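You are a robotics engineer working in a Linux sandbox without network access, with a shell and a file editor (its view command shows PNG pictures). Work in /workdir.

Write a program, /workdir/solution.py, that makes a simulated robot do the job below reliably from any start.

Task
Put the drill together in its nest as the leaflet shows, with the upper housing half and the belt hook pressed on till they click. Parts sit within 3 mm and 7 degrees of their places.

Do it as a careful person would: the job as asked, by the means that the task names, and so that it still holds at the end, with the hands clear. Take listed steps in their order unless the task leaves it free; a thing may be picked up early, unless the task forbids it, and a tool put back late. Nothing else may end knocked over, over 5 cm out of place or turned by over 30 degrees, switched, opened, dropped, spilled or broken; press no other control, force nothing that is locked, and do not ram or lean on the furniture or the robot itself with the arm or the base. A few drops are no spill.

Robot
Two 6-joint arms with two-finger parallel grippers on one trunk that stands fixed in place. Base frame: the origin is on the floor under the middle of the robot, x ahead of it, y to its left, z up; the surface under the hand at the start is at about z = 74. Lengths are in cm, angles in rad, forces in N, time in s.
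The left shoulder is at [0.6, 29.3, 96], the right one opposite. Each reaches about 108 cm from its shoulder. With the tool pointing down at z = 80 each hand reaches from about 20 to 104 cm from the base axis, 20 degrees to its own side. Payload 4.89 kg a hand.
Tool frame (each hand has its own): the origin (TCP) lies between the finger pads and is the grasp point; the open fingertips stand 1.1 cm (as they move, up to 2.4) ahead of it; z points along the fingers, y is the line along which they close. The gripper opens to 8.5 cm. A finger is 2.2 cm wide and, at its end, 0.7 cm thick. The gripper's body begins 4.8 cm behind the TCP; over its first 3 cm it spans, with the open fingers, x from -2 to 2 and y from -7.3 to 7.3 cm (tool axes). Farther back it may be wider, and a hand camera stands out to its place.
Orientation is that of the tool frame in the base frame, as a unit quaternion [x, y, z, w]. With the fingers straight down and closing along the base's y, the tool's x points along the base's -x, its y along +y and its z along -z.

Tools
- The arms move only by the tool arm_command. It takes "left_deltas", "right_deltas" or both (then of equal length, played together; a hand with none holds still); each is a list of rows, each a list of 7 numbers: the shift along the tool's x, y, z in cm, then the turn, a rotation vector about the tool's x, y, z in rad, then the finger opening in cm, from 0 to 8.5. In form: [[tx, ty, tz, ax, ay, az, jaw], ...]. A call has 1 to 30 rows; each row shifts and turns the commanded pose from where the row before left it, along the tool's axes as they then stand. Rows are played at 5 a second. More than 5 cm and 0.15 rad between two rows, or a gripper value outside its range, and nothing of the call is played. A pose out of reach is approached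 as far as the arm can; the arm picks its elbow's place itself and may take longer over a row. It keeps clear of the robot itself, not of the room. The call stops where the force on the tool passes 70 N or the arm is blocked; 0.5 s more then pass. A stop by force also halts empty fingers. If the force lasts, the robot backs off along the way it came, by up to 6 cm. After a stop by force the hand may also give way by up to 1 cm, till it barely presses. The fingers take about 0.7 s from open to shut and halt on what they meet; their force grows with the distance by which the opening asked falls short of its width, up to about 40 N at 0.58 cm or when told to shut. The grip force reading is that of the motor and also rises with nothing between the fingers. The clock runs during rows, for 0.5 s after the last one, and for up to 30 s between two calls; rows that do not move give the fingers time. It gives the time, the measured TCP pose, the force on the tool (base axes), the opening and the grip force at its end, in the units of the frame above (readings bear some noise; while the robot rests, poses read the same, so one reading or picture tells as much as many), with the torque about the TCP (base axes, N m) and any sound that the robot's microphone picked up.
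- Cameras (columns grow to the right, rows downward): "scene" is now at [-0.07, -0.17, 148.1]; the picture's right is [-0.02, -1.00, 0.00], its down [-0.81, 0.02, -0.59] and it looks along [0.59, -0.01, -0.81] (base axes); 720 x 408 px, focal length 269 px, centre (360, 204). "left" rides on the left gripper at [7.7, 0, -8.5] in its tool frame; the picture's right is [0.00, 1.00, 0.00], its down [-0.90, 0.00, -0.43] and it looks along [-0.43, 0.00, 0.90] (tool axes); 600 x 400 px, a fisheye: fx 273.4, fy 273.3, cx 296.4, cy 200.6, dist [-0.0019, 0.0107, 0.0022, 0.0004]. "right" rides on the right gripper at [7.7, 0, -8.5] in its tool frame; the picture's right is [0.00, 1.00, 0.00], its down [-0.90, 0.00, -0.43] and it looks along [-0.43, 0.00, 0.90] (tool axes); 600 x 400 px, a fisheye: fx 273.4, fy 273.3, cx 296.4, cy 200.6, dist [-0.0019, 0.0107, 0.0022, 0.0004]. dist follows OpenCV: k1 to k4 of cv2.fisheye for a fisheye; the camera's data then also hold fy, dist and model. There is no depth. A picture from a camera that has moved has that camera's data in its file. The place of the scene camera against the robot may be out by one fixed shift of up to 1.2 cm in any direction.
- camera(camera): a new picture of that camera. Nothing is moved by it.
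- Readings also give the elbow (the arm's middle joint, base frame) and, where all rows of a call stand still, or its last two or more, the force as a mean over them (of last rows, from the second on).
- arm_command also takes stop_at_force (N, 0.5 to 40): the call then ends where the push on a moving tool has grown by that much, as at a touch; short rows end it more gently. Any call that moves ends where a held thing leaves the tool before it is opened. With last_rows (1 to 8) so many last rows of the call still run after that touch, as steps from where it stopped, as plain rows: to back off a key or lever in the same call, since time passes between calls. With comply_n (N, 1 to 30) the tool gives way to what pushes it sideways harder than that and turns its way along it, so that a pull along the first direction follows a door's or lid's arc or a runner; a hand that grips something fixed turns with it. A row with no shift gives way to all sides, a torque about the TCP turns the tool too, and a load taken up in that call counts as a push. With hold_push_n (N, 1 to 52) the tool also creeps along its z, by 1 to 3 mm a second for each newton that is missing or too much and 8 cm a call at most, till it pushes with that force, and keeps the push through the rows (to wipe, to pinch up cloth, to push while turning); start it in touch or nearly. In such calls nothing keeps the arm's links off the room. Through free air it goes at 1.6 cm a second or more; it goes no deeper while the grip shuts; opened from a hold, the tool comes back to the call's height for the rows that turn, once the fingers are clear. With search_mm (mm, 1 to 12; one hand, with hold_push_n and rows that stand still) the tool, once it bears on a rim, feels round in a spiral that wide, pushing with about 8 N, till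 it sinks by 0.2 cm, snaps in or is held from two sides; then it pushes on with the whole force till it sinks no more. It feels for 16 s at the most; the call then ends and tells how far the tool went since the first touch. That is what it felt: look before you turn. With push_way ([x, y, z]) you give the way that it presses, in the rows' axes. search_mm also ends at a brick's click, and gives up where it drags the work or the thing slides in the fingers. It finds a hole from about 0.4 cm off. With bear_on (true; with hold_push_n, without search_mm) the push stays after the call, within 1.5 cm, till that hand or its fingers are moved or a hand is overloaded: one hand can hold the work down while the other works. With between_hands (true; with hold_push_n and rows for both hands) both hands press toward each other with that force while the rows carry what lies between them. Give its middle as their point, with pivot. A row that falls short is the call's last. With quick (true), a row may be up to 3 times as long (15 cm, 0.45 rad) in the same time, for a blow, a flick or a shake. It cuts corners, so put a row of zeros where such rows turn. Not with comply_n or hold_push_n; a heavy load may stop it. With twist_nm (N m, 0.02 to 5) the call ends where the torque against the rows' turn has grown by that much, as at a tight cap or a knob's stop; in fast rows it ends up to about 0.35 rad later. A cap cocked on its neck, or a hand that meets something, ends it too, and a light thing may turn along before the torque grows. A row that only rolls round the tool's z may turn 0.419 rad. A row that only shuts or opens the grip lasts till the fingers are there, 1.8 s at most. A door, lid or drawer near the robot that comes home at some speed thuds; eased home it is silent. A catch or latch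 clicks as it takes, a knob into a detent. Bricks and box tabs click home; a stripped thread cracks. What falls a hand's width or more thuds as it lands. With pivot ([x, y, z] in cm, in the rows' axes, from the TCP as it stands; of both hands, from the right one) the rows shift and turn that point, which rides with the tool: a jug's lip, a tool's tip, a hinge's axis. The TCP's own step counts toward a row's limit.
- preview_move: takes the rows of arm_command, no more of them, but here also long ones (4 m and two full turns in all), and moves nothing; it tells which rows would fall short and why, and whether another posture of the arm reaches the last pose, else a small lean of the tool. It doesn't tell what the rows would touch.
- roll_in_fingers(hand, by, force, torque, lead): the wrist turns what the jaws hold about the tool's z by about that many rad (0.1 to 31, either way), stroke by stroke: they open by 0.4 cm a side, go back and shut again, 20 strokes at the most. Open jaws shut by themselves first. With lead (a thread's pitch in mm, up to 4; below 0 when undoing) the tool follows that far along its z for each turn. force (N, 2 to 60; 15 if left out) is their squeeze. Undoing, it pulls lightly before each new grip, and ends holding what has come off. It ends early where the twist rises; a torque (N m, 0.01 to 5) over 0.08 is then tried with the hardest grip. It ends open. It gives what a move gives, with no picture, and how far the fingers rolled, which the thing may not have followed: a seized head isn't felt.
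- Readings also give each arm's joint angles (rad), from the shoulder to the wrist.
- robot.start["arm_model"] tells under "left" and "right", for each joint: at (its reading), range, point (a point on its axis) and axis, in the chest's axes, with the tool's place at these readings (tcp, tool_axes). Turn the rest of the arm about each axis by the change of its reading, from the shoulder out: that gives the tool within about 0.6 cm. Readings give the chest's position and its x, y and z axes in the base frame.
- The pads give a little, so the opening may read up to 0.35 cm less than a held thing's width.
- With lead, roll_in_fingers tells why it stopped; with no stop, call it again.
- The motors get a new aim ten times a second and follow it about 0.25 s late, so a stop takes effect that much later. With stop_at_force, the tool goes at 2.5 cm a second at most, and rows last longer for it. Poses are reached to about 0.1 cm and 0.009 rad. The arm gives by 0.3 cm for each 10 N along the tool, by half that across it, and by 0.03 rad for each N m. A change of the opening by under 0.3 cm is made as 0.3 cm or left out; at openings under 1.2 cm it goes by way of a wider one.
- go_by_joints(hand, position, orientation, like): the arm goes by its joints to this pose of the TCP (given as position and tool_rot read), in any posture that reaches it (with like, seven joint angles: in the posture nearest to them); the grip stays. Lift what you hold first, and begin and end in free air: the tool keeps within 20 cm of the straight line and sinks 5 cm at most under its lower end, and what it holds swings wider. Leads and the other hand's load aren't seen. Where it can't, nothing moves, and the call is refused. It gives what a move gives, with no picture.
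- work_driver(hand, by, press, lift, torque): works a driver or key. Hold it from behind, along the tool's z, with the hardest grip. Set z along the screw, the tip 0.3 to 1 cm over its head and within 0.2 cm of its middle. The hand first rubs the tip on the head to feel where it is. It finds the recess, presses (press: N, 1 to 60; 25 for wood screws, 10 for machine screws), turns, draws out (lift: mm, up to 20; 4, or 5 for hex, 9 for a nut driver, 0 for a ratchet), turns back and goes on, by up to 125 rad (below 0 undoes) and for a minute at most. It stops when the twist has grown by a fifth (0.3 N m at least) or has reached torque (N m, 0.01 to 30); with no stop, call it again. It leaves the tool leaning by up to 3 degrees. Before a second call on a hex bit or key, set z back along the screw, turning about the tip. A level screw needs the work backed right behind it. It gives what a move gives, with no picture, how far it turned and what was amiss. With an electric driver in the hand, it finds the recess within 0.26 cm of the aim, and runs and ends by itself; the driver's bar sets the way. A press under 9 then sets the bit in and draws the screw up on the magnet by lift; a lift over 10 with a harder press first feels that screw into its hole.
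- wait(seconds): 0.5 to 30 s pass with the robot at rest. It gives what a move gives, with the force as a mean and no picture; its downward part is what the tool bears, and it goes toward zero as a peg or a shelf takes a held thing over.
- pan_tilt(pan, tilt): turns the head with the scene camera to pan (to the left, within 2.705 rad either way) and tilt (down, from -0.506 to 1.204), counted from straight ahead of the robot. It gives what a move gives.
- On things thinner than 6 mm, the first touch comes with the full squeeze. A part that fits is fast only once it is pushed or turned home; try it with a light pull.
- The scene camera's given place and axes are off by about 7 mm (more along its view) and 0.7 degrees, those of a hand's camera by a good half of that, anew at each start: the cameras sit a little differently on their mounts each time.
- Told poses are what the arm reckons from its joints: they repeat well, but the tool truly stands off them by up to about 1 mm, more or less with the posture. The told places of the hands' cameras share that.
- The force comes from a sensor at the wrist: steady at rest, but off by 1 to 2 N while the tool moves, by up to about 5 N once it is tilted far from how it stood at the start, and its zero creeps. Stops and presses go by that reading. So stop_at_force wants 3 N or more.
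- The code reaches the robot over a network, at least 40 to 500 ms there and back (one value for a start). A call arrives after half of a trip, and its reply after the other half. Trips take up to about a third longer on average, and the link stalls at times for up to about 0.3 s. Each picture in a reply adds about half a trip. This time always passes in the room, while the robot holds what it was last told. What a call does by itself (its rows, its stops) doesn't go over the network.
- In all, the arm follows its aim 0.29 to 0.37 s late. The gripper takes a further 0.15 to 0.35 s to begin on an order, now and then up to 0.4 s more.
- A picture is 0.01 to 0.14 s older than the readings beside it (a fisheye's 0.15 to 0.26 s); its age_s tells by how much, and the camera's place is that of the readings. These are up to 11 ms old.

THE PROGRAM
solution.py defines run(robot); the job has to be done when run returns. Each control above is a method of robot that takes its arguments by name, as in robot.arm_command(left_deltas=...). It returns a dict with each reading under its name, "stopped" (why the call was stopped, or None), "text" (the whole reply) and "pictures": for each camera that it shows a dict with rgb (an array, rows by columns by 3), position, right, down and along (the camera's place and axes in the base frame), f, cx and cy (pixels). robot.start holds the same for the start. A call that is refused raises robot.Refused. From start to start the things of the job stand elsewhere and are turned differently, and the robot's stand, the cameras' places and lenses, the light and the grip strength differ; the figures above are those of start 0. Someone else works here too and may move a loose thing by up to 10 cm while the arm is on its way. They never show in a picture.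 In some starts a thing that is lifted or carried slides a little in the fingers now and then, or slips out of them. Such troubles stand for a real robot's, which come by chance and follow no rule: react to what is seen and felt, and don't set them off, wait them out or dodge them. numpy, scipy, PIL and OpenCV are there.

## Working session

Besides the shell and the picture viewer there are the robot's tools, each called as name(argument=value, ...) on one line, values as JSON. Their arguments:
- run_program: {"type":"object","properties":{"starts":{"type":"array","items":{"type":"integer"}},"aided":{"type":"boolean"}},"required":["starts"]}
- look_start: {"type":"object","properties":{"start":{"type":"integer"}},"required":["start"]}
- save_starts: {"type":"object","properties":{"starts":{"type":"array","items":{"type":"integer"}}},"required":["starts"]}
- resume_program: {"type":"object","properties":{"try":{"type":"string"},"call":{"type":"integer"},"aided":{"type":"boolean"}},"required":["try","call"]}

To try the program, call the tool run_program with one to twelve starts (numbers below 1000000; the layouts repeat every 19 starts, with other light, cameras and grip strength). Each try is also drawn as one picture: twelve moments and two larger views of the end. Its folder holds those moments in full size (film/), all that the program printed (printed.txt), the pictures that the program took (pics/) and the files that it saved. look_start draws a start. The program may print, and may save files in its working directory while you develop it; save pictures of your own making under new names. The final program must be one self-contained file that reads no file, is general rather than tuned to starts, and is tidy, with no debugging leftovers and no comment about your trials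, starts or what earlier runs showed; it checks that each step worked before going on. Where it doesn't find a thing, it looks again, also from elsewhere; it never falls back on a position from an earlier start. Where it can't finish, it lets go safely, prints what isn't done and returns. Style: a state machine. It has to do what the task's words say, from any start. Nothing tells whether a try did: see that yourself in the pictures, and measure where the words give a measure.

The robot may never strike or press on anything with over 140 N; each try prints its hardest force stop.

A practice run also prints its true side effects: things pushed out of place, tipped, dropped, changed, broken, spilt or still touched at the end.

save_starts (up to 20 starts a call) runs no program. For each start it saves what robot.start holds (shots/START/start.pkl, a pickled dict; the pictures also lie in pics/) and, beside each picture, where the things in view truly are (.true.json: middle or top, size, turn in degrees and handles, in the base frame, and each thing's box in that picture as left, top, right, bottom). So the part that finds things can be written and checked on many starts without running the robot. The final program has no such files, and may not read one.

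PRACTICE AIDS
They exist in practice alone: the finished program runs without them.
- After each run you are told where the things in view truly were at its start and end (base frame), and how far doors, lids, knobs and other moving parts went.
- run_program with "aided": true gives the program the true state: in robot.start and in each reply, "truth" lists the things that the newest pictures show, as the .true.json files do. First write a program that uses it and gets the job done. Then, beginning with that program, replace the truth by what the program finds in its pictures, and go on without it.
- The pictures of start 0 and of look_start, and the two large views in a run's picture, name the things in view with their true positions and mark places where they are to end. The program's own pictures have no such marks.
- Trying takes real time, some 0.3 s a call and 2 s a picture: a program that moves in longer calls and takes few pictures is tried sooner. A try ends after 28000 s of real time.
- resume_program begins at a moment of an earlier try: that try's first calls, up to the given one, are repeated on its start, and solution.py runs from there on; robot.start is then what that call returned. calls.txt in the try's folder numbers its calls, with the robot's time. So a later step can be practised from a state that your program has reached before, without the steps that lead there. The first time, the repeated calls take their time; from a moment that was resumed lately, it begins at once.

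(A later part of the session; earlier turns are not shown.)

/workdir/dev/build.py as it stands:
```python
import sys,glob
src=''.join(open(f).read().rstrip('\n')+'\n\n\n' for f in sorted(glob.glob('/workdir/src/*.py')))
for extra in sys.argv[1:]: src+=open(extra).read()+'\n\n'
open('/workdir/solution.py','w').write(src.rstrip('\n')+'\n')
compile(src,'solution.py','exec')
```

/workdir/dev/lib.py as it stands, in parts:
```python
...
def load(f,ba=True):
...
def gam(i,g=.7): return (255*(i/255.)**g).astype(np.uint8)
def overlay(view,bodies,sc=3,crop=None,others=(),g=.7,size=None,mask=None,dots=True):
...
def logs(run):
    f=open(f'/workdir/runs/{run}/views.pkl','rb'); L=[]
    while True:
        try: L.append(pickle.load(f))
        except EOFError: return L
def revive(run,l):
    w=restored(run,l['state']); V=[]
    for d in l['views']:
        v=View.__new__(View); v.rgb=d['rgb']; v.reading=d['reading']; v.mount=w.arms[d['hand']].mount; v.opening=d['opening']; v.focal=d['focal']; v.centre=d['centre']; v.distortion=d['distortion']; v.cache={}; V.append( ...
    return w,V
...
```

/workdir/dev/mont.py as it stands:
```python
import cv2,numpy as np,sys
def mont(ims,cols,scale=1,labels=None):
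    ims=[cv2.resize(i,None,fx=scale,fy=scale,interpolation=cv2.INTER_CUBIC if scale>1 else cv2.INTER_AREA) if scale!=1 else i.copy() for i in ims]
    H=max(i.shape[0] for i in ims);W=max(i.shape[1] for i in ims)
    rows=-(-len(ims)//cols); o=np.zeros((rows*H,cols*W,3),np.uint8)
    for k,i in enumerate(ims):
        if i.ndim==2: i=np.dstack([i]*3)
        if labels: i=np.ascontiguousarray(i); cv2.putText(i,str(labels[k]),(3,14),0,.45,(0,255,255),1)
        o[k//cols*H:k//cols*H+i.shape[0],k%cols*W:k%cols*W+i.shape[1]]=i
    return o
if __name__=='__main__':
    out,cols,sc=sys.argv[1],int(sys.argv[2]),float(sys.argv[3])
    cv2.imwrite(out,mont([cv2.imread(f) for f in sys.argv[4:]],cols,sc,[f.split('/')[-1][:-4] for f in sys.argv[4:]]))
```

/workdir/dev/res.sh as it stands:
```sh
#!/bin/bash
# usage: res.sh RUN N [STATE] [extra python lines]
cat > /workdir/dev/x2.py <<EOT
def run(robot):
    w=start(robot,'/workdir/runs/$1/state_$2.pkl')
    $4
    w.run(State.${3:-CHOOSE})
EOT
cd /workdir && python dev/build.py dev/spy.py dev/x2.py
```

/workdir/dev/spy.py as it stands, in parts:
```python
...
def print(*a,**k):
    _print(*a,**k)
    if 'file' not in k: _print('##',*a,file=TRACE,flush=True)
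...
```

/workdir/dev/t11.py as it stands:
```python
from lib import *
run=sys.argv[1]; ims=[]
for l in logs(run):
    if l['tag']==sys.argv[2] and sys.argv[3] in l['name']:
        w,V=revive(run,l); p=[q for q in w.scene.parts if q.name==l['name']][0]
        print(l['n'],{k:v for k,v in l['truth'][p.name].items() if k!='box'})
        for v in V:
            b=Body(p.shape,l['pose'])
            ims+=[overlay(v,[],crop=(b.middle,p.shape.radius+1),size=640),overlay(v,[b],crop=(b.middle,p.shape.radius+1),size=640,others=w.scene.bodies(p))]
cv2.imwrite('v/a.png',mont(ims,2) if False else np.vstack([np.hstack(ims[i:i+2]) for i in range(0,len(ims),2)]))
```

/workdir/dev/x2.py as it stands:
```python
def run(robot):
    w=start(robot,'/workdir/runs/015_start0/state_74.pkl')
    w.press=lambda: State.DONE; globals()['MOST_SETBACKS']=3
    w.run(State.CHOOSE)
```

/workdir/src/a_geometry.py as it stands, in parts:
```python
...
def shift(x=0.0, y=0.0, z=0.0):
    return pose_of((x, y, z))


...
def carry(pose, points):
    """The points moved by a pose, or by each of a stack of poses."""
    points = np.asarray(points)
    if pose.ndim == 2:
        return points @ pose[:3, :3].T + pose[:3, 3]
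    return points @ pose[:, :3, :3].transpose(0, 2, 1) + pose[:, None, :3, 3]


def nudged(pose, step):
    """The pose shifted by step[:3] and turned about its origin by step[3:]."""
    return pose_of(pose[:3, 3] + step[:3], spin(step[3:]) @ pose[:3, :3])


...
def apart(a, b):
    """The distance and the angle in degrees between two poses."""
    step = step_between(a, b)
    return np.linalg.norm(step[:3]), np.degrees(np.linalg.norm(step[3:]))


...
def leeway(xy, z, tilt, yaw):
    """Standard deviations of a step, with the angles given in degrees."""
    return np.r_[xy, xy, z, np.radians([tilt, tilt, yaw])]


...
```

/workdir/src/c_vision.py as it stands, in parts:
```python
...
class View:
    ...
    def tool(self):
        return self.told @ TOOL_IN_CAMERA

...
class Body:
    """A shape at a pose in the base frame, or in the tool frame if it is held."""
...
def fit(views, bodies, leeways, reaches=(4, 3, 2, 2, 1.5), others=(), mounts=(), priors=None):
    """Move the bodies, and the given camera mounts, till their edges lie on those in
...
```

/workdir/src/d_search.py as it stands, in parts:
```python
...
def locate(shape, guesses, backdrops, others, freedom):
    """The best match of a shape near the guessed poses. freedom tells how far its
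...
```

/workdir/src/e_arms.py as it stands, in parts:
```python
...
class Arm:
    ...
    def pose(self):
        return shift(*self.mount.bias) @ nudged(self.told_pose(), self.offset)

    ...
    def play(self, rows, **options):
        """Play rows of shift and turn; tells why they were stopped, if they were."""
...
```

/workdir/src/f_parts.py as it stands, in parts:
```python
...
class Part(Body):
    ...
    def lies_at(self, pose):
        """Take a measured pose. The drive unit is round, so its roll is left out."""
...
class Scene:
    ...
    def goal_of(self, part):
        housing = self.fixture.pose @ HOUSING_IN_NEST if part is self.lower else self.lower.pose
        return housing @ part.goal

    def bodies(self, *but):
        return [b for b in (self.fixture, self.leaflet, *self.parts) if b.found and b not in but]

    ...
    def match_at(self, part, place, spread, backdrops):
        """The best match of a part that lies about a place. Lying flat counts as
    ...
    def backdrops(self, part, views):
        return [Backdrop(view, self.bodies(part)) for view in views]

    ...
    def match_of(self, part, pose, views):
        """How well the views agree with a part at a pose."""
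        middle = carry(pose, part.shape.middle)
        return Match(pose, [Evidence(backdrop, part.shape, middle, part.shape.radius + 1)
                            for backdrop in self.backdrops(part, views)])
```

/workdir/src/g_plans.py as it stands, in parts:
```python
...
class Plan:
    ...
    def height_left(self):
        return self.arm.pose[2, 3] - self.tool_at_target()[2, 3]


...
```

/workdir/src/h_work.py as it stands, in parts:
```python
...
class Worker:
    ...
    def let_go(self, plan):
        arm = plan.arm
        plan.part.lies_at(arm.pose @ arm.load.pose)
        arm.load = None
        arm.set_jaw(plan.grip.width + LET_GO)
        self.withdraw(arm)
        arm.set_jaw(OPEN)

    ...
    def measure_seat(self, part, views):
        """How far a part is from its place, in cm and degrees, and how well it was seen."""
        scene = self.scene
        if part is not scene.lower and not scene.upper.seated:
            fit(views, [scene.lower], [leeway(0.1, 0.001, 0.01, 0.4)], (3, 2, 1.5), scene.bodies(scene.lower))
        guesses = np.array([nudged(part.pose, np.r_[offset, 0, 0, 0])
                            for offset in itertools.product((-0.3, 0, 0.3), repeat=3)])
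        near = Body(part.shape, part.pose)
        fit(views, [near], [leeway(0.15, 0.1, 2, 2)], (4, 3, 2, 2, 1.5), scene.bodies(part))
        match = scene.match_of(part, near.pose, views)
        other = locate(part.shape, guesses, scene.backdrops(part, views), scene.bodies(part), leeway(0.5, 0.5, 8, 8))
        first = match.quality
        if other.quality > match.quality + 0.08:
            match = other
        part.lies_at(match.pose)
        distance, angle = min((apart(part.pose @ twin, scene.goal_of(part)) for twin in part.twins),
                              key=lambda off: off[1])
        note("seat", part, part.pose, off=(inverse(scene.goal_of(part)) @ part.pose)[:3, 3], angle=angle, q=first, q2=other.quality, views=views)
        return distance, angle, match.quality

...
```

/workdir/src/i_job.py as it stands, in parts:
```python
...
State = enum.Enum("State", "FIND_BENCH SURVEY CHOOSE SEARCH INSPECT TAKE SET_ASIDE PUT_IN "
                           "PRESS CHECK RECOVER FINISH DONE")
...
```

View /workdir/v/a.png

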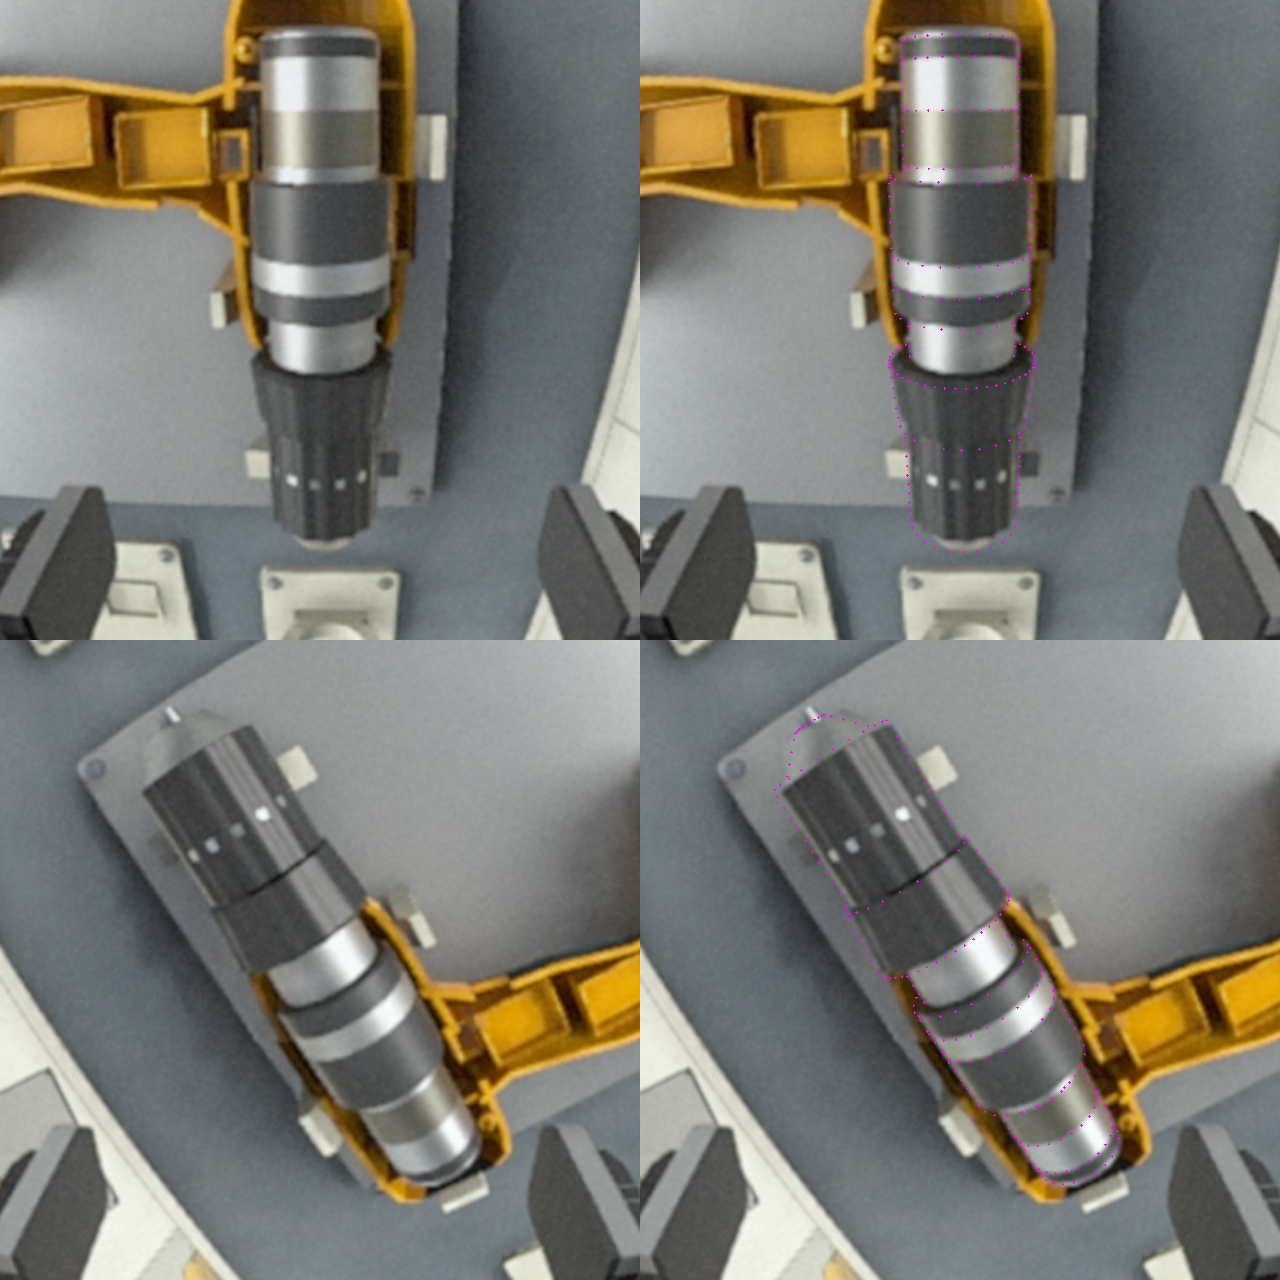

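```bash
cd /workdir/; export OMP_NUM_THREADS=1 OPENBLAS_NUM_THREADS=1; python - <<'EOF'
import re
p='src/h_work.py'; s=open(p).read()
a=s.index("        guesses = np.array([nudged(part.pose, np.r_[offset, 0, 0, 0])")
b=s.index("        note(\"seat\"")
s=s[:a]+'''        goal = min((scene.goal_of(part) @ twin for twin in part.twins), key=lambda pose: apart(pose, part.pose)[1])
        near = Body(part.shape, goal)
        fit(views, [near], [leeway(0.15, 0.1, 2, 2)], (4, 3, 2, 2, 1.5), scene.bodies(part))
        match = scene.match_of(part, near.pose, views)
        guesses = np.array([shift(*offset) @ goal for offset in itertools.product(*[(-0.3, 0, 0.3)] * 2, (0, 0.4, 0.8))])
        other = locate(part.shape, guesses, scene.backdrops(part, views), scene.bodies(part), leeway(0.5, 0.5, 8, 8))
        first = match.quality
        if other.quality > match.quality + 0.08:
            match = other
        part.lies_at(match.pose)
        distance, angle = apart(part.pose, goal)
'''+s[b:]
open(p,'w').write(s)
EOF
cat > dev/t12.py <<'EOF'
from lib import *
def note(tag,part,pose,views=None,**k): print(tag,part.name,k, carry(pose,part.shape.middle)-T[part.name]['centre'])
import lib; lib.note=note
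for run in sys.argv[1:]:
  for l in logs(run):
    if l['tag']=='seat':
        w,V=revive(run,l); p=[q for q in w.scene.parts if q.name==l['name']][0]; T=l['truth']
        w.measure_seat(p,V)
EOF
python dev/t12.py 021_start30 019_start19; grep -n "def apart" -A8 src/a_geometry.py
```

```text
seat lower housing half {'off': array([-0.004,  0.085,  0.028]), 'angle': np.float64(0.38169724982802206), 'q': np.float64(0.8297105393071517), 'q2': np.float64(0.828823974037208)} [-0.169 -0.104 -0.023]
seat drive unit {'off': array([-0.063, -0.005,  0.033]), 'angle': np.float64(0.34885420101597653), 'q': np.float64(0.562731245127623), 'q2': np.float64(0.5538658555449466)} [ 0.015  0.062 -0.016]
seat lower housing half {'off': array([-0.02 , -0.052,  0.025]), 'angle': np.float64(0.4513389737738681), 'q': np.float64(0.8581259068047871), 'q2': np.float64(0.8587414685401902)} [-0.002 -0.005 -0.027]
seat drive unit {'off': array([ 0.034, -0.022,  0.008]), 'angle': np.float64(0.26873455138588265), 'q': np.float64(0.5375389980026087), 'q2': np.float64(0.5491424816588814)} [0.058 0.207 0.057]
seat speed trigger {'off': array([-0.018,  0.005,  0.001]), 'angle': np.float64(2.462023417929107), 'q': np.float64(0.679890017285194), 'q2': np.float64(0.6727996796223916)} [0.012 0.006 0.015]
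seat motor controller {'off': array([0.008, 0.018, 0.027]), 'angle': np.float64(0.5407732534156088), 'q': np.float64(0.6468526934023536), 'q2': np.float64(0.6505908179125423)} [-0.027 -0.031  0.   ]
seat terminal block {'off': array([-0.02 ,  0.002,  0.007]), 'angle': np.float64(0.9473665169226199), 'q': np.float64(0.8418147735061285), 'q2': np.float64(0.8379860863641169)} [-0.051 -0.032  0.005]
seat lamp module {'off': array([ 0.159, -0.153, -0.05 ]), 'angle': np.float64(0.7589666513291504), 'q': np.float64(0.3204184266189266), 'q2': np.float64(0.39556040993609254)} [-0.038 -0.319 -0.252]
seat lamp module {'off': array([-0.348,  0.018,  0.09 ]), 'angle': np.float64(48.526662417487756), 'q': np.float64(0.1915584448359526), 'q2': np.float64(0.7106218894990184)} [-0.046 -0.022 -0.013]
seat lamp module {'off': array([-0.342,  0.006,  0.118]), 'angle': np.float64(48.914594459996906), 'q': np.float64(0.1923017664174856), 'q2': np.float64(0.7291492057742115)} [-0.056 -0.029  0.016]
seat lamp module {'off': array([-0.383,  0.028,  0.11 ]), 'angle': np.float64(27.021502419916775), 'q': np.float64(0.18836613866821533), 'q2': np.float64(0.7734076078534855)} [-0.04   0.013  0.007]
71:def apart(a, b):
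72-    """The distance and the angle in degrees between two poses."""
73-    step = step_between(a, b)
74-    return np.linalg.norm(step[:3]), np.degrees(np.linalg.norm(step[3:]))
75-
76-
77-def between(a, b, count):
78-    """Evenly spaced poses from a to b, without a."""
79-    step = step_between(a, b)
```

```bash
cd /workdir/; export OMP_NUM_THREADS=1 OPENBLAS_NUM_THREADS=1; grep -n lamp runs/019_start19/trace.txt | cut -c1-200 | head -20; sed -i 's/^cv2.imwrite/ims=ims[:4]\ncv2.imwrite/' dev/t11.py; python dev/t11.py 019_start19 seat lamp
```

```text
10: 18 survey lamp quality=0.61 merits=[2.08 0.78] | e-t[ 0.   -0.05 -0.07] t0
11: 18 choose lamp
12: 22 measure lamp quality=0.77 share=0.83 | e-t[-0.02  0.01 -0.07] t0
13: 24 relook lamp distance=0.04 angle=1.82 quality=0.73 share=0.74 | e-t[-0.04  0.04 -0.07] t0
14: 28 grasp lamp miss=[ 0.04 -0.04  0.01] width=1.40 want=1.35 force=36.20
15: 31 in hand lamp slip=[-0.  0.] moved=[0.   0.   0.01] turned=0.00 quality=0.66 | e-t[ 0.06  0.06 -0.14] t0
16: 33 in hand lamp slip=[-0.  0.] moved=[0.   0.   0.01] turned=0.00 quality=0.88 | e-t[ 0.12 -0.04 -0.14] t1
17: 36 entry lamp miss=[ 0.01 -0.   -0.01]
18: 37 touch lamp left=-0.12 stopped=True force=[-0.1  1.   1.3]
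103:291 choose lamp
104:295 measure lamp quality=0.88 share=1.00 | e-t[ 0.04 -0.04  0.03] t0
105:297 relook lamp distance=0.02 angle=0.52 quality=0.90 share=1.00 | e-t[ 0.04 -0.01  0.03] t0
106:301 grasp lamp miss=[ 0.05 -0.05  0.05] width=1.40 want=1.35 force=35.70
107:304 in hand lamp slip=[-0.05  0.  ] moved=[-0.    0.   -0.04] turned=-0.00 quality=0.68 | e-t[-0.01  0.    0.04] t1
108:306 in hand lamp slip=[  1.1 -42. ] moved=[-0.26 -0.    0.95] turned=-41.58 quality=0.53 | e-t[-0.06 -0.05  0.07] t1
138:406 entry lamp miss=[-0.01 -0.03  0.01]
139:407 touch lamp left=0.44 stopped=True force=[ 1.9 -0.1 -1.3]
142:408 search lamp off=[-0.09 -0.68 -0.24] | right joints allow a turn about the tool's z of: [3.84, -2.269] the right tool went since the first touch: [-0.02, -0.54, -0.66] stopped in row 2 (right h
143:416 seat lamp off=[ 0.16 -0.05 -0.2 ] angle=12.91 q=0.18 q2=0.43 | e-t[ 0.07 -0.33 -0.4 ] t90
144:## lamp module: not in place, 2.6 mm and 12.9 degrees off
416 {'name': 'lamp module', 'centre': [51.4, -8.9, 79.0], 'size': [1.1, 1.4, 1.9], 'yaw': -73.0, 'tilt': 90, 'foot_top_z': [78.4, 79.5]}
466 {'name': 'lamp module', 'centre': [51.6, -8.7, 78.9], 'size': [1.1, 1.4, 1.9], 'yaw': -90.0, 'tilt': 131, 'foot_top_z': [77.8, 79.9]}
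538 {'name': 'lamp module', 'centre': [51.6, -8.7, 78.9], 'size': [1.1, 1.4, 1.9], 'yaw': -90.0, 'tilt': 129, 'foot_top_z': [77.8, 79.9]}
593 {'name': 'lamp module', 'centre': [51.6, -8.7, 78.9], 'size': [1.1, 1.4, 1.9], 'yaw': -91.0, 'tilt': 149, 'foot_top_z': [77.8, 80.0]}
```

View /workdir/v/a.png

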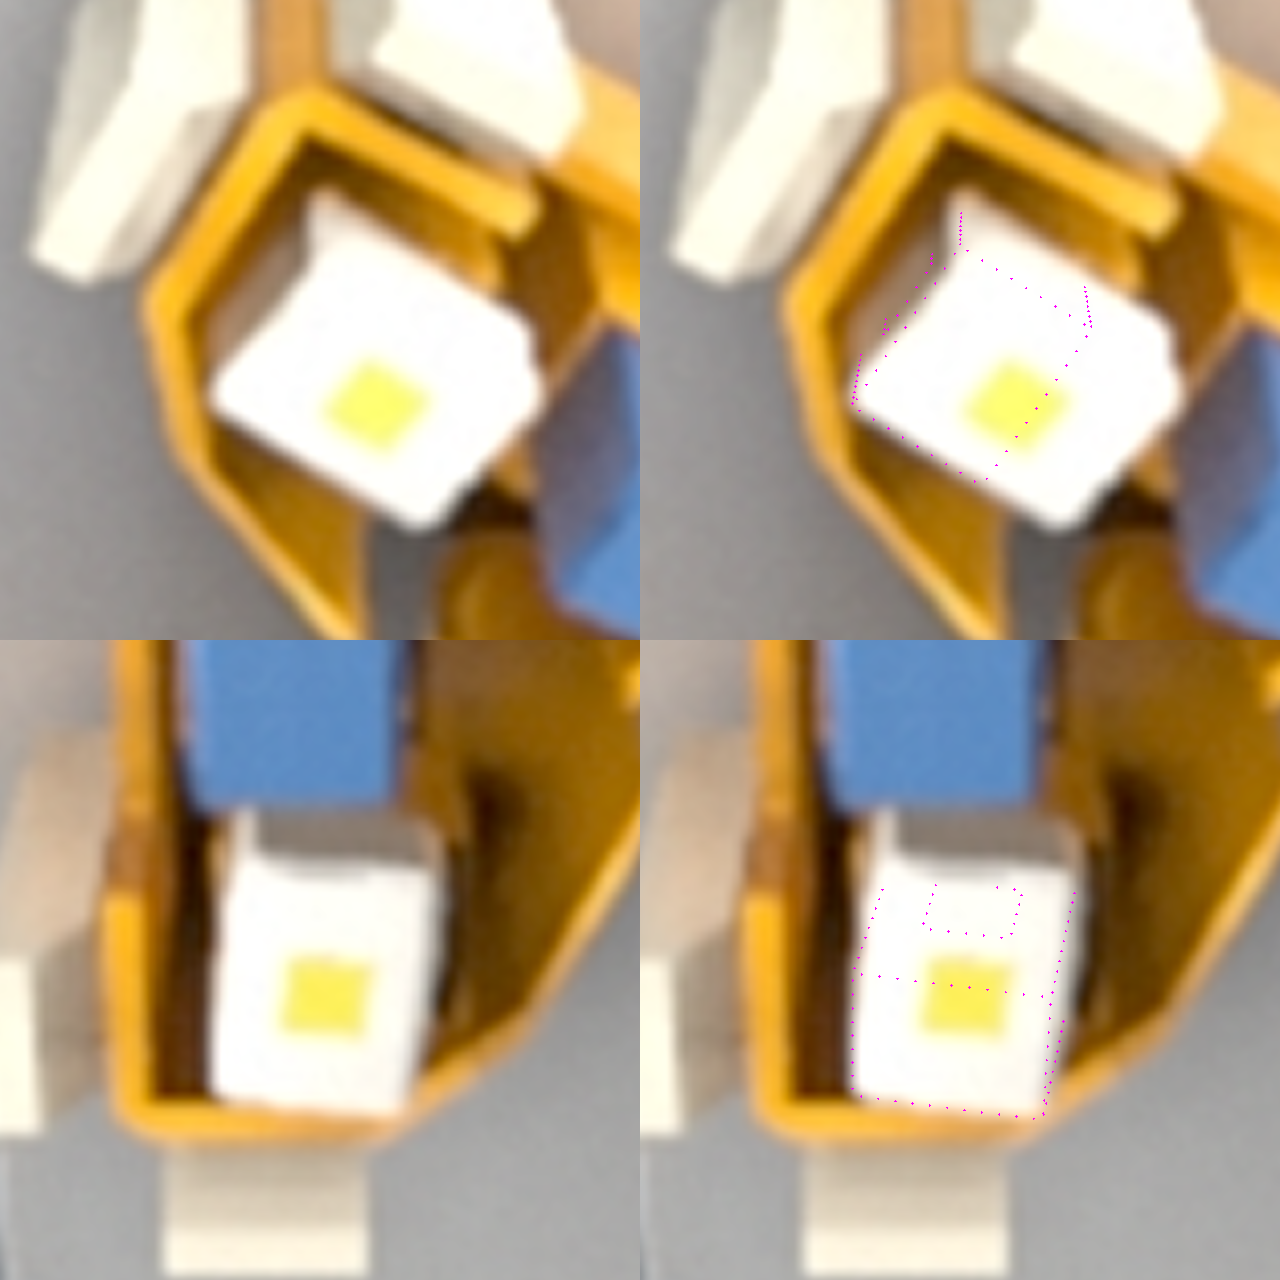

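```bash
cd /workdir/; export OMP_NUM_THREADS=1 OPENBLAS_NUM_THREADS=1; python - <<'EOF'
p='src/h_work.py'; s=open(p).read()
s=s.replace('''        other = locate(part.shape, guesses, scene.backdrops(part, views), scene.bodies(part), leeway(0.5, 0.5, 8, 8))
        first = match.quality
''','''        backdrops = scene.backdrops(part, views)
        other = locate(part.shape, guesses, backdrops, scene.bodies(part), leeway(0.5, 0.5, 8, 8))
        if part.small:
            other = max(other, scene.match_at(part, near.middle, 0.5, backdrops), key=lambda m: m.quality)
        first = match.quality
''')
open(p,'w').write(s)
EOF
time python dev/t12.py 019_start19 | cut -c1-250
cat > dev/xp.py <<'EOF'
def hook(w):
    globals()['MOST_SETBACKS']=4; globals()['MOST_TRIES']=5
    def press():
        plan=w.plan; arm=plan.arm; part=plan.part
        note('prepress',part,None,save=True)
        for f in (8,16,24,34):
            arm.play([np.zeros(6)]*10,hold_push_n=f,push_way=[float(v) for v in -arm.pose[2,:3]])
            note('press',part,None,f=f,left=plan.height_left(),force=arm.force,text=True)
        w.let_go(plan); part.seated=True
        return State.CHECK
    w.press=press
EOF
sed -i 's#dev/spy.py dev/x2.py#dev/spy.py dev/xp.py dev/x2.py#' dev/res.sh
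dev/res.sh 021_start30 122 CHECK "hook(w); w.part.seated=True"; sed -n '120,124p' runs/021_start30/calls.txt | cut -c1-150
```

```text
seat lower housing half {'off': array([-0.02 , -0.052,  0.025]), 'angle': np.float64(0.4513389737738681), 'q': np.float64(0.8581259068047871), 'q2': np.float64(0.8587414685401902)} [-0.002 -0.005 -0.027]
seat drive unit {'off': array([ 0.034, -0.022,  0.008]), 'angle': np.float64(0.26873455138588265), 'q': np.float64(0.5375389980026087), 'q2': np.float64(0.5491424816588814)} [0.058 0.207 0.057]
seat speed trigger {'off': array([-0.018,  0.005,  0.001]), 'angle': np.float64(2.462023417929107), 'q': np.float64(0.679890017285194), 'q2': np.float64(0.6771494634974796)} [0.012 0.006 0.015]
seat motor controller {'off': array([0.008, 0.018, 0.027]), 'angle': np.float64(0.5407732534156088), 'q': np.float64(0.6468526934023536), 'q2': np.float64(0.6505908179125423)} [-0.027 -0.031  0.   ]
seat terminal block {'off': array([-0.02 ,  0.002,  0.007]), 'angle': np.float64(0.9473665169226199), 'q': np.float64(0.8418147735061285), 'q2': np.float64(0.8379860863641169)} [-0.051 -0.032  0.005]
seat lamp module {'off': array([-0.123, -0.121,  0.168]), 'angle': np.float64(173.0160421032242), 'q': np.float64(0.3204184266189266), 'q2': np.float64(0.6826215392005738)} [-0.004 -0.037 -0.034]
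seat lamp module {'off': array([-0.349,  0.019,  0.085]), 'angle': np.float64(48.93958310363916), 'q': np.float64(0.1915584448359526), 'q2': np.float64(0.7195677665476937)} [-0.045 -0.021 -0.017]
seat lamp module {'off': array([-0.357,  0.019,  0.087]), 'angle': np.float64(179.89301227521108), 'q': np.float64(0.1923017664174856), 'q2': np.float64(0.7416400284968474)} [-0.043 -0.015 -0.016]
seat lamp module {'off': array([-0.383,  0.028,  0.11 ]), 'angle': np.float64(27.021502419916775), 'q': np.float64(0.18836613866821533), 'q2': np.float64(0.7734076078534855)} [-0.04   0.013  0.007]
120 301.0 s camera
121 306.6 s arm_command
122 306.8 s camera
123 313.6 s arm_command
124 313.8 s camera
real	0m9.852s
user	0m9.683s
sys	0m0.136s
```

```bash
cd /workdir/; python - <<'EOF'
p='src/h_work.py'; s=open(p).read()
s=s.replace("        distance, angle = apart(part.pose, goal)\n","        distance, angle = min((apart(part.pose @ twin, goal) for twin in part.twins), key=lambda off: off[1])\n")
open(p,'w').write(s)
EOF
dev/res.sh 021_start30 122 CHECK "hook(w); w.part.seated=True"; tail -5 solution.py
```

```text
def run(robot):
    w=start(robot,'/workdir/runs/021_start30/state_122.pkl')
    hook(w); w.part.seated=True
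    w.run(State.CHECK)
```

resume_program(try="021_start30", call=122, aided=true)

```text
start 30: the program ran to its end; ended at 853 s after 238 calls; force stops 0; side effects: none; picture: runs/022_start30/film.png
truly, at the start (base frame, cm): lower housing half middle [65.2, 13.2, 76.1], turned -64.0 degrees; drive unit middle [72.1, -26.4, 77.0], turned -8.0 degrees; speed trigger middle [59.7, -14.4, 74.9], turned 100.0 degrees; motor controller middle [70.4, -1.2, 75.7], turned 10.0 degrees; terminal block middle [57.1, -27.4, 75.4], turned 130.0 degrees; lamp module middle [58.1, -8.0, 74.9], turned -148.0 degrees; reversing bar middle [66.5, -38.5, 77.4], turned -90.0 degrees; upper housing half middle [74.1, 37.3, 76.3], turned -89.0 degrees; belt hook middle [75.5, 47.7, 74.7], turned -64.0 degrees
truly, at the end (base frame, cm): lower housing half middle [75.0, 3.8, 77.1], turned -90.0 degrees; drive unit middle [81.8, -1.5, 78.8], turned -90.0 degrees; speed trigger middle [76.6, 3.4, 78.8], turned -90.0 degrees; terminal block middle [66.3, 4.3, 78.8], turned 90.0 degrees; reversing bar middle [78.9, 4.2, 78.8], turned -90.0 degrees; upper housing half middle [74.9, 3.8, 81.1], turned -90.0 degrees; belt hook middle [68.2, 3.8, 83.5], turned -90.0 degrees
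drive unit: in place, 0.5 mm and 0.2 degrees off
speed trigger: in place, 0.8 mm and 0.6 degrees off
motor controller: in place, 0.9 mm and 0.9 degrees off
terminal block: in place, 0.6 mm and 0.3 degrees off
lamp module: in place, 0.5 mm and 0.6 degrees off
gear selector: in place, 0.1 mm and 0.4 degrees off
reversing bar: in place, 0.8 mm and 0.6 degrees off
upper housing half: in place, 1.2 mm and 0.8 degrees off
belt hook: in place, 1.6 mm and 0.8 degrees off
The drill is put together.
```

```bash
cd /workdir; cut -c1-420 runs/022_start30/trace.txt | grep -v "measure\|relook\|choose"
```

```text
128 seat drive off=[-0.04 -0.03  0.02] angle=0.18 q=0.52 q2=0.52 | e-t[-0.02  0.07 -0.03] t18
## drive unit: in place, 0.5 mm and 0.2 degrees off
139 grasp speed miss=[0.05 0.08 0.04] width=2.70 want=2.64 force=35.20
143 in hand speed slip=[0.05 0.  ] moved=[0.   0.   0.05] turned=-0.01 quality=0.53 | e-t[-0.04 -0.14  0.05] t3
143 base lower moved=[-0.01  0.02 -0.  ] | e-t[-0.13 -0.08 -0.05] t0
147 entry speed miss=[-0.06  0.01  0.01]
148 touch speed left=0.04 stopped=True force=[0.4 0.6 1.3]
156 seat speed off=[-0.05 -0.07  0.01] angle=0.57 q=0.68 q2=0.68 | e-t[-0.   -0.14  0.03] t0
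## speed trigger: in place, 0.8 mm and 0.6 degrees off
167 grasp motor miss=[-0.06 -0.08 -0.05] width=2.01 want=2.00 force=33.90
171 in hand motor slip=[-0.15  0.  ] moved=[ 0.    0.   -0.12] turned=-0.00 quality=0.72 | e-t[-0.06 -0.11 -0.04] t1
171 base lower moved=[-0.02  0.02 -0.  ] | e-t[-0.14 -0.05 -0.05] t0
172 entry motor miss=[-0.    0.01  0.02]
173 touch motor left=0.09 stopped=True force=[-0.5 -0.2  0.8]
181 seat motor off=[ 0.03 -0.01  0.08] angle=0.86 q=0.66 q2=0.66 | e-t[-0.06 -0.17  0.05] t0
## motor controller: in place, 0.9 mm and 0.9 degrees off
192 grasp termina miss=[-0.02 -0.    0.04] width=1.33 want=1.26 force=31.00
196 in hand termina slip=[-0.05  0.  ] moved=[ 0.   -0.   -0.03] turned=-0.00 quality=0.67 | e-t[-0.03 -0.14  0.05] t1
196 base lower moved=[-0.01 -0.07  0.  ] | e-t[-0.15 -0.15 -0.05] t0
197 entry termina miss=[-0.01 -0.01 -0.  ]
198 touch termina left=0.01 stopped=True force=[1.  0.9 1.4]
206 seat termina off=[0.03 0.03 0.04] angle=0.30 q=0.65 q2=0.66 | e-t[-0.05 -0.16  0.04] t0
## terminal block: in place, 0.6 mm and 0.3 degrees off
220 grasp lamp miss=[-0.01 -0.01 -0.02] width=1.41 want=1.35 force=34.60
224 in hand lamp slip=[-0.  0.] moved=[-0.  0. -0.] turned=-0.00 quality=0.56 | e-t[ 0.01 -0.13 -0.01] t2
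224 base lower moved=[ 0.04  0.02 -0.  ] | e-t[-0.12 -0.1  -0.05] t0
225 entry lamp miss=[ 0.03  0.01 -0.  ]
226 touch lamp left=0.05 stopped=True force=[0.8 0.1 2. ]
234 seat lamp off=[-0.05  0.02 -0.  ] angle=0.64 q=0.63 q2=0.62 | e-t[-0.04 -0.05 -0.  ] t0
## lamp module: in place, 0.5 mm and 0.6 degrees off
245 grasp gear miss=[ 0.02 -0.01  0.05] width=2.39 want=2.35 force=35.20
249 in hand gear slip=[-0.  0.] moved=[-0.   -0.   -0.04] turned=-0.00 quality=0.70 | e-t[-0.04 -0.19 -0.06] t1
249 base lower moved=[ 0.06 -0.   -0.  ] | e-t[-0.1  -0.08 -0.05] t0
251 entry gear miss=[-0.04  0.02  0.06]
252 touch gear left=0.14 stopped=True force=[ 0.2 -0.7  0.2]
260 seat gear off=[-0.    0.01  0.01] angle=0.43 q=0.62 q2=0.63 | e-t[-0.04 -0.16  0.01] t0
## gear selector: in place, 0.1 mm and 0.4 degrees off
273 grasp reversi miss=[-0.01 -0.01  0.06] width=1.10 want=0.98 force=41.40
277 in hand reversi slip=[-0.  0.] moved=[-0.    0.   -0.02] turned=-0.00 quality=0.46 | e-t[-0.05 -0.1  -0.12] t1
277 base lower moved=[ 0.1   0.02 -0.  ] | e-t[-0.04 -0.07 -0.05] t0
282 entry reversi miss=[-0.   -0.06 -0.  ]
283 touch reversi left=-0.10 stopped=False force=[-1.   0.8  5.3]
291 seat reversi off=[ 0.02 -0.07 -0.03] angle=0.65 q=0.53 q2=0.48 | e-t[-0.   -0.1  -0.03] t0
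## reversing bar: in place, 0.8 mm and 0.6 degrees off
306 grasp upper miss=[-0.02 -0.01 -0.01] width=4.26 want=4.06 force=40.60
309 in hand upper slip=[0.4 2. ] moved=[0.02 0.   0.5 ] turned=2.22 quality=0.35 | e-t[-0.02 -0.28  0.13] t0
313 in hand upper slip=[-0.  0.] moved=[ 0.    0.   -0.01] turned=0.11 quality=0.34 | e-t[-0.05 -0.22 -0.37] t2
313 base lower moved=[-0.08  0.02  0.  ] | e-t[-0.19 -0.05 -0.05] t0
315 entry upper miss=[ 0.01 -0.02  0.03]
316 touch upper left=-0.05 stopped=True force=[-0.9  0.1  1.3]
316 prepress upper
317 press upper f=8 left=-0.12 force=[-0.7 -1.5  6.2] | left joints allow a turn about the tool's z of: [3.142, -2.967]
318 press upper f=16 left=-0.17 force=[-2.8 -0.5 13.9] | left joints allow a turn about the tool's z of: [3.142, -2.967]
   NEW 319 {'heard': 'snap'}
319 press upper f=24 left=-0.22 force=[-6.8  3.4 24. ] | left joints allow a turn about the tool's z of: [3.142, -2.967] heard: snap
320 press upper f=34 left=-0.23 force=[-7.4  1.9 33.4] | left joints allow a turn about the tool's z of: [3.142, -2.967]
328 seat upper off=[ 0.03 -0.1   0.06] angle=0.79 q=0.66 q2=0.66 | e-t[-0.12 -0.09  0.03] t0
## upper housing half: in place, 1.2 mm and 0.8 degrees off
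339 grasp belt miss=[-0.06 -0.03  0.08] width=1.67 want=1.68 force=32.60
343 in hand belt slip=[0.15 0.  ] moved=[-0.    0.    0.16] turned=0.00 quality=0.44 | e-t[-0.11 -0.14  0.19] t3
343 base upper moved=[-0.02  0.07 -0.  ] | e-t[-0.14 -0.02  0.03] t0
346 entry belt miss=[ 0.02 -0.01 -0.02]
347 touch belt left=0.39 stopped=True force=[-0.4  1.4  1.3]
347 prepress belt
348 press belt f=8 left=0.37 force=[-2.2  1.8  9.1] | left joints allow a turn about the tool's z of: [3.316, -2.618]
349 press belt f=16 left=0.35 force=[-3.5  2.6 14.9] | left joints allow a turn about the tool's z of: [3.316, -2.618]
   NEW 350 {'heard': 'snap'}
350 press belt f=24 left=-0.09 force=[-7.4  2.3 23.7] | left joints allow a turn about the tool's z of: [3.316, -2.618] heard: snap
351 press belt f=34 left=-0.23 force=[-10.6   4.2  35.5] | left joints allow a turn about the tool's z of: [3.316, -2.618]
359 seat belt off=[-0.04 -0.12  0.1 ] angle=0.77 q=0.64 q2=0.65 | e-t[-0.06 -0.14  0.05] t0
## belt hook: in place, 1.6 mm and 0.8 degrees off
## The drill is put together.
PROF check=[2, 80, 36, 18] inspect=[16, 105, 37, 16] take=[11, 130, 77, 9] put_in=[2, 146, 69, 9] press=[0, 50, 16, 0] finish=[1, 3, 1, 0]
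```

View /workdir/runs/022_start30/film.png

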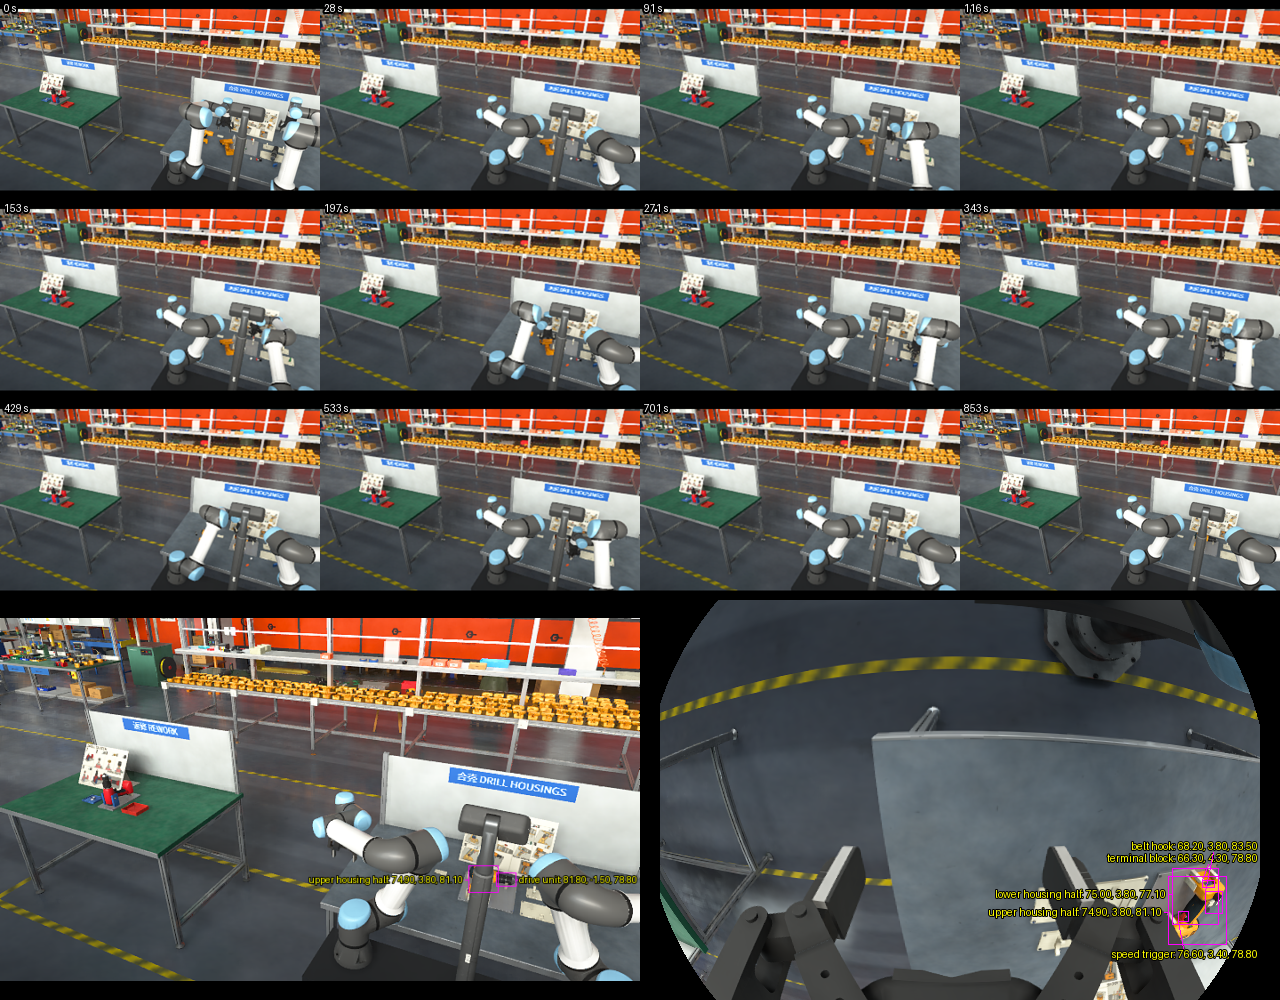

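```bash
cd /workdir; export OMP_NUM_THREADS=1; python - <<'EOF'
import sys; sys.path.insert(0,'dev')
from lib import *
run='022_start30'; ims=[]
for l in logs(run):
    if l['tag']=='seat' and ('belt' in l['name'] or 'revers' in l['name']):
        w,V=revive(run,l)
        for k,t in l['truth'].items(): print(k,t['centre'],t['yaw'],t['tilt'],t.get('foot_top_z'),t['size'])
        for v in V: ims.append(cv2.resize(gam(v.rgb,.8)[...,::-1],None,fx=1.3,fy=1.3,interpolation=cv2.INTER_CUBIC))
cv2.imwrite('v/a.png',np.vstack([np.hstack(ims[i:i+2]) for i in range(0,len(ims),2)]))
EOF
ls v | head -50
```

```text
lower housing half [75.0, 3.8, 77.1] -90.0 0 [74.8, 79.3] [12.4, 20.2, 4.5]
drive unit [81.8, -1.5, 78.8] -90.0 18 [75.6, 82.0] [19.4, 5.1, 5.1]
speed trigger [76.6, 3.5, 78.8] -90.0 0 [77.9, 79.8] [4.5, 2.7, 1.9]
motor controller [72.3, 5.5, 78.9] 90.0 0 [78.0, 79.8] [2.0, 3.4, 1.8]
terminal block [66.3, 4.4, 78.8] 90.0 0 [77.4, 80.2] [3.6, 1.3, 2.8]
lamp module [66.6, 1.0, 78.8] -90.0 0 [77.9, 79.8] [1.1, 1.4, 1.9]
gear selector [84.9, 2.0, 78.8] -90.0 0 [77.9, 79.7] [2.4, 0.9, 1.8]
reversing bar [78.9, 4.2, 78.8] -92.0 0 [76.0, 81.6] [1.5, 0.9, 5.6]
upper housing half [74.1, 37.3, 76.3] -89.0 0 [74.0, 78.7] [12.4, 20.0, 4.6]
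belt hook [75.5, 47.7, 74.7] -64.0 0 [74.0, 75.4] [1.7, 5.7, 1.4]
leaflet [104.6, -4.1, 87.3] -94.0 0 [74.0, 100.5] [42.0, 19.3, 26.5]
lower housing half [75.0, 3.8, 77.1] -90.0 0 [74.8, 79.3] [12.4, 20.2, 4.5]
drive unit [81.8, -1.5, 78.8] -90.0 17 [75.6, 82.0] [19.4, 5.1, 5.1]
speed trigger [76.6, 3.4, 78.8] -90.0 0 [77.9, 79.8] [4.5, 2.7, 1.9]
motor controller [72.3, 5.4, 78.9] 90.0 0 [78.0, 79.8] [2.0, 3.4, 1.8]
terminal block [66.3, 4.3, 78.8] 90.0 0 [77.4, 80.2] [3.6, 1.3, 2.8]
lamp module [66.6, 0.9, 78.8] -88.0 0 [77.9, 79.8] [1.1, 1.4, 1.9]
gear selector [84.9, 1.9, 78.8] -90.0 0 [77.9, 79.7] [2.4, 0.9, 1.8]
reversing bar [78.9, 4.2, 78.8] -90.0 0 [76.0, 81.6] [1.5, 0.9, 5.6]
upper housing half [74.9, 3.8, 81.1] -90.0 0 [78.8, 83.5] [12.4, 20.0, 4.6]
belt hook [68.2, 3.8, 83.5] -90.0 0 [82.8, 84.2] [1.7, 5.7, 1.4]
leaflet [104.6, -4.1, 87.3] -94.0 0 [74.0, 100.5] [42.0, 19.3, 26.5]
a.png
all0.pkl
all1.pkl
b.png
c0.txt
c1.txt
close0.pkl
close1.pkl
col0.pkl
col1.pkl
find0.pkl
find1.pkl
o1
p1.txt
p2.txt
plan.txt
sc0.png
sc1.png
sc2.png
survey.txt
```

View /workdir/v/a.png

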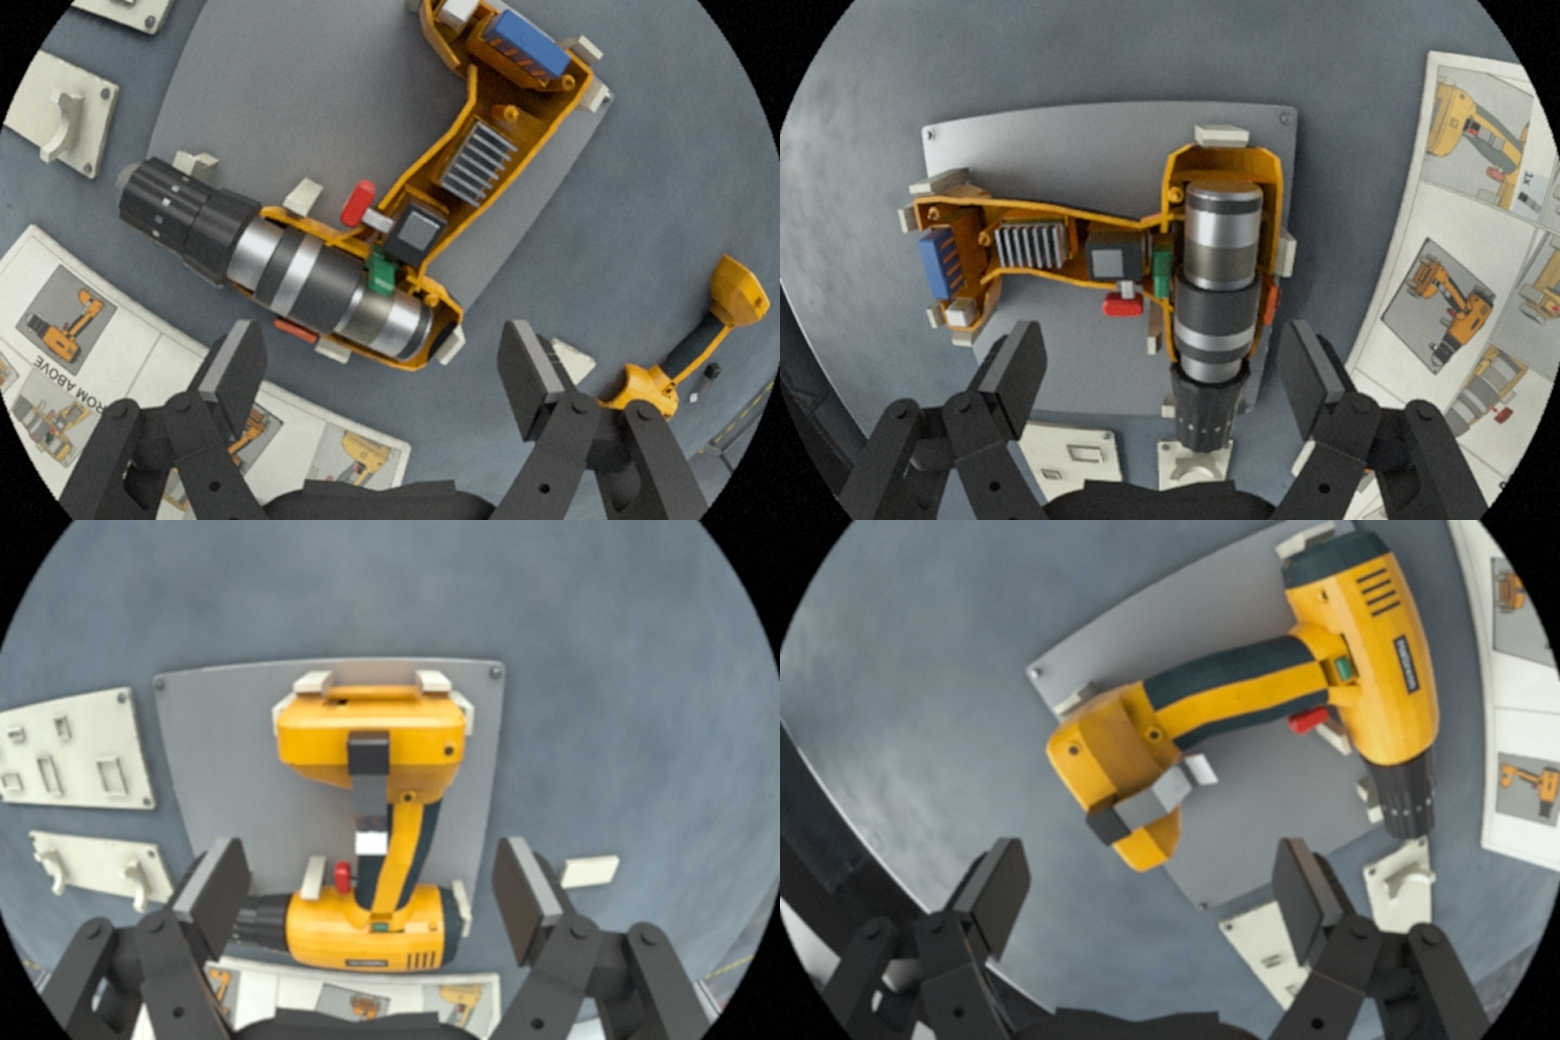

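```bash
cd /workdir; export OMP_NUM_THREADS=1; cat > dev/t13.py <<'EOF'
from lib import *
ims=[]
for run,nm in (('022_start30','upper'),('021_start30','lower')):
  for l in logs(run):
    if l['tag']=='in hand' and nm in l['name']:
        w,V=revive(run,l); v=V[0]; p=w.plan.part
        a=Body(p.shape,l['pose']); b=Body(p.shape,v.tool@w.plan.arm.load.pose)
        ims.append(overlay(v,[a],sc=2.4)[:700]); print(l['n'],l['truth'][p.name],a.middle,b.middle)
        break
cv2.imwrite('v/a.png',np.vstack(ims))
EOF
python dev/t13.py
```

```text
309 {'name': 'upper housing half', 'centre': [74.0, 37.4, 83.7], 'size': [12.4, 20.0, 4.6], 'yaw': -89.0, 'tilt': 0, 'foot_top_z': [81.4, 86.1]} [73.983 37.115 83.829] [74.048 37.105 83.328]
79 {'name': 'lower housing half', 'centre': [65.2, 13.2, 83.6], 'size': [12.4, 20.2, 4.5], 'yaw': -64.0, 'tilt': 6, 'foot_top_z': [80.3, 86.8]} [65.146 12.95  83.624] [65.128 12.922 83.346]
```

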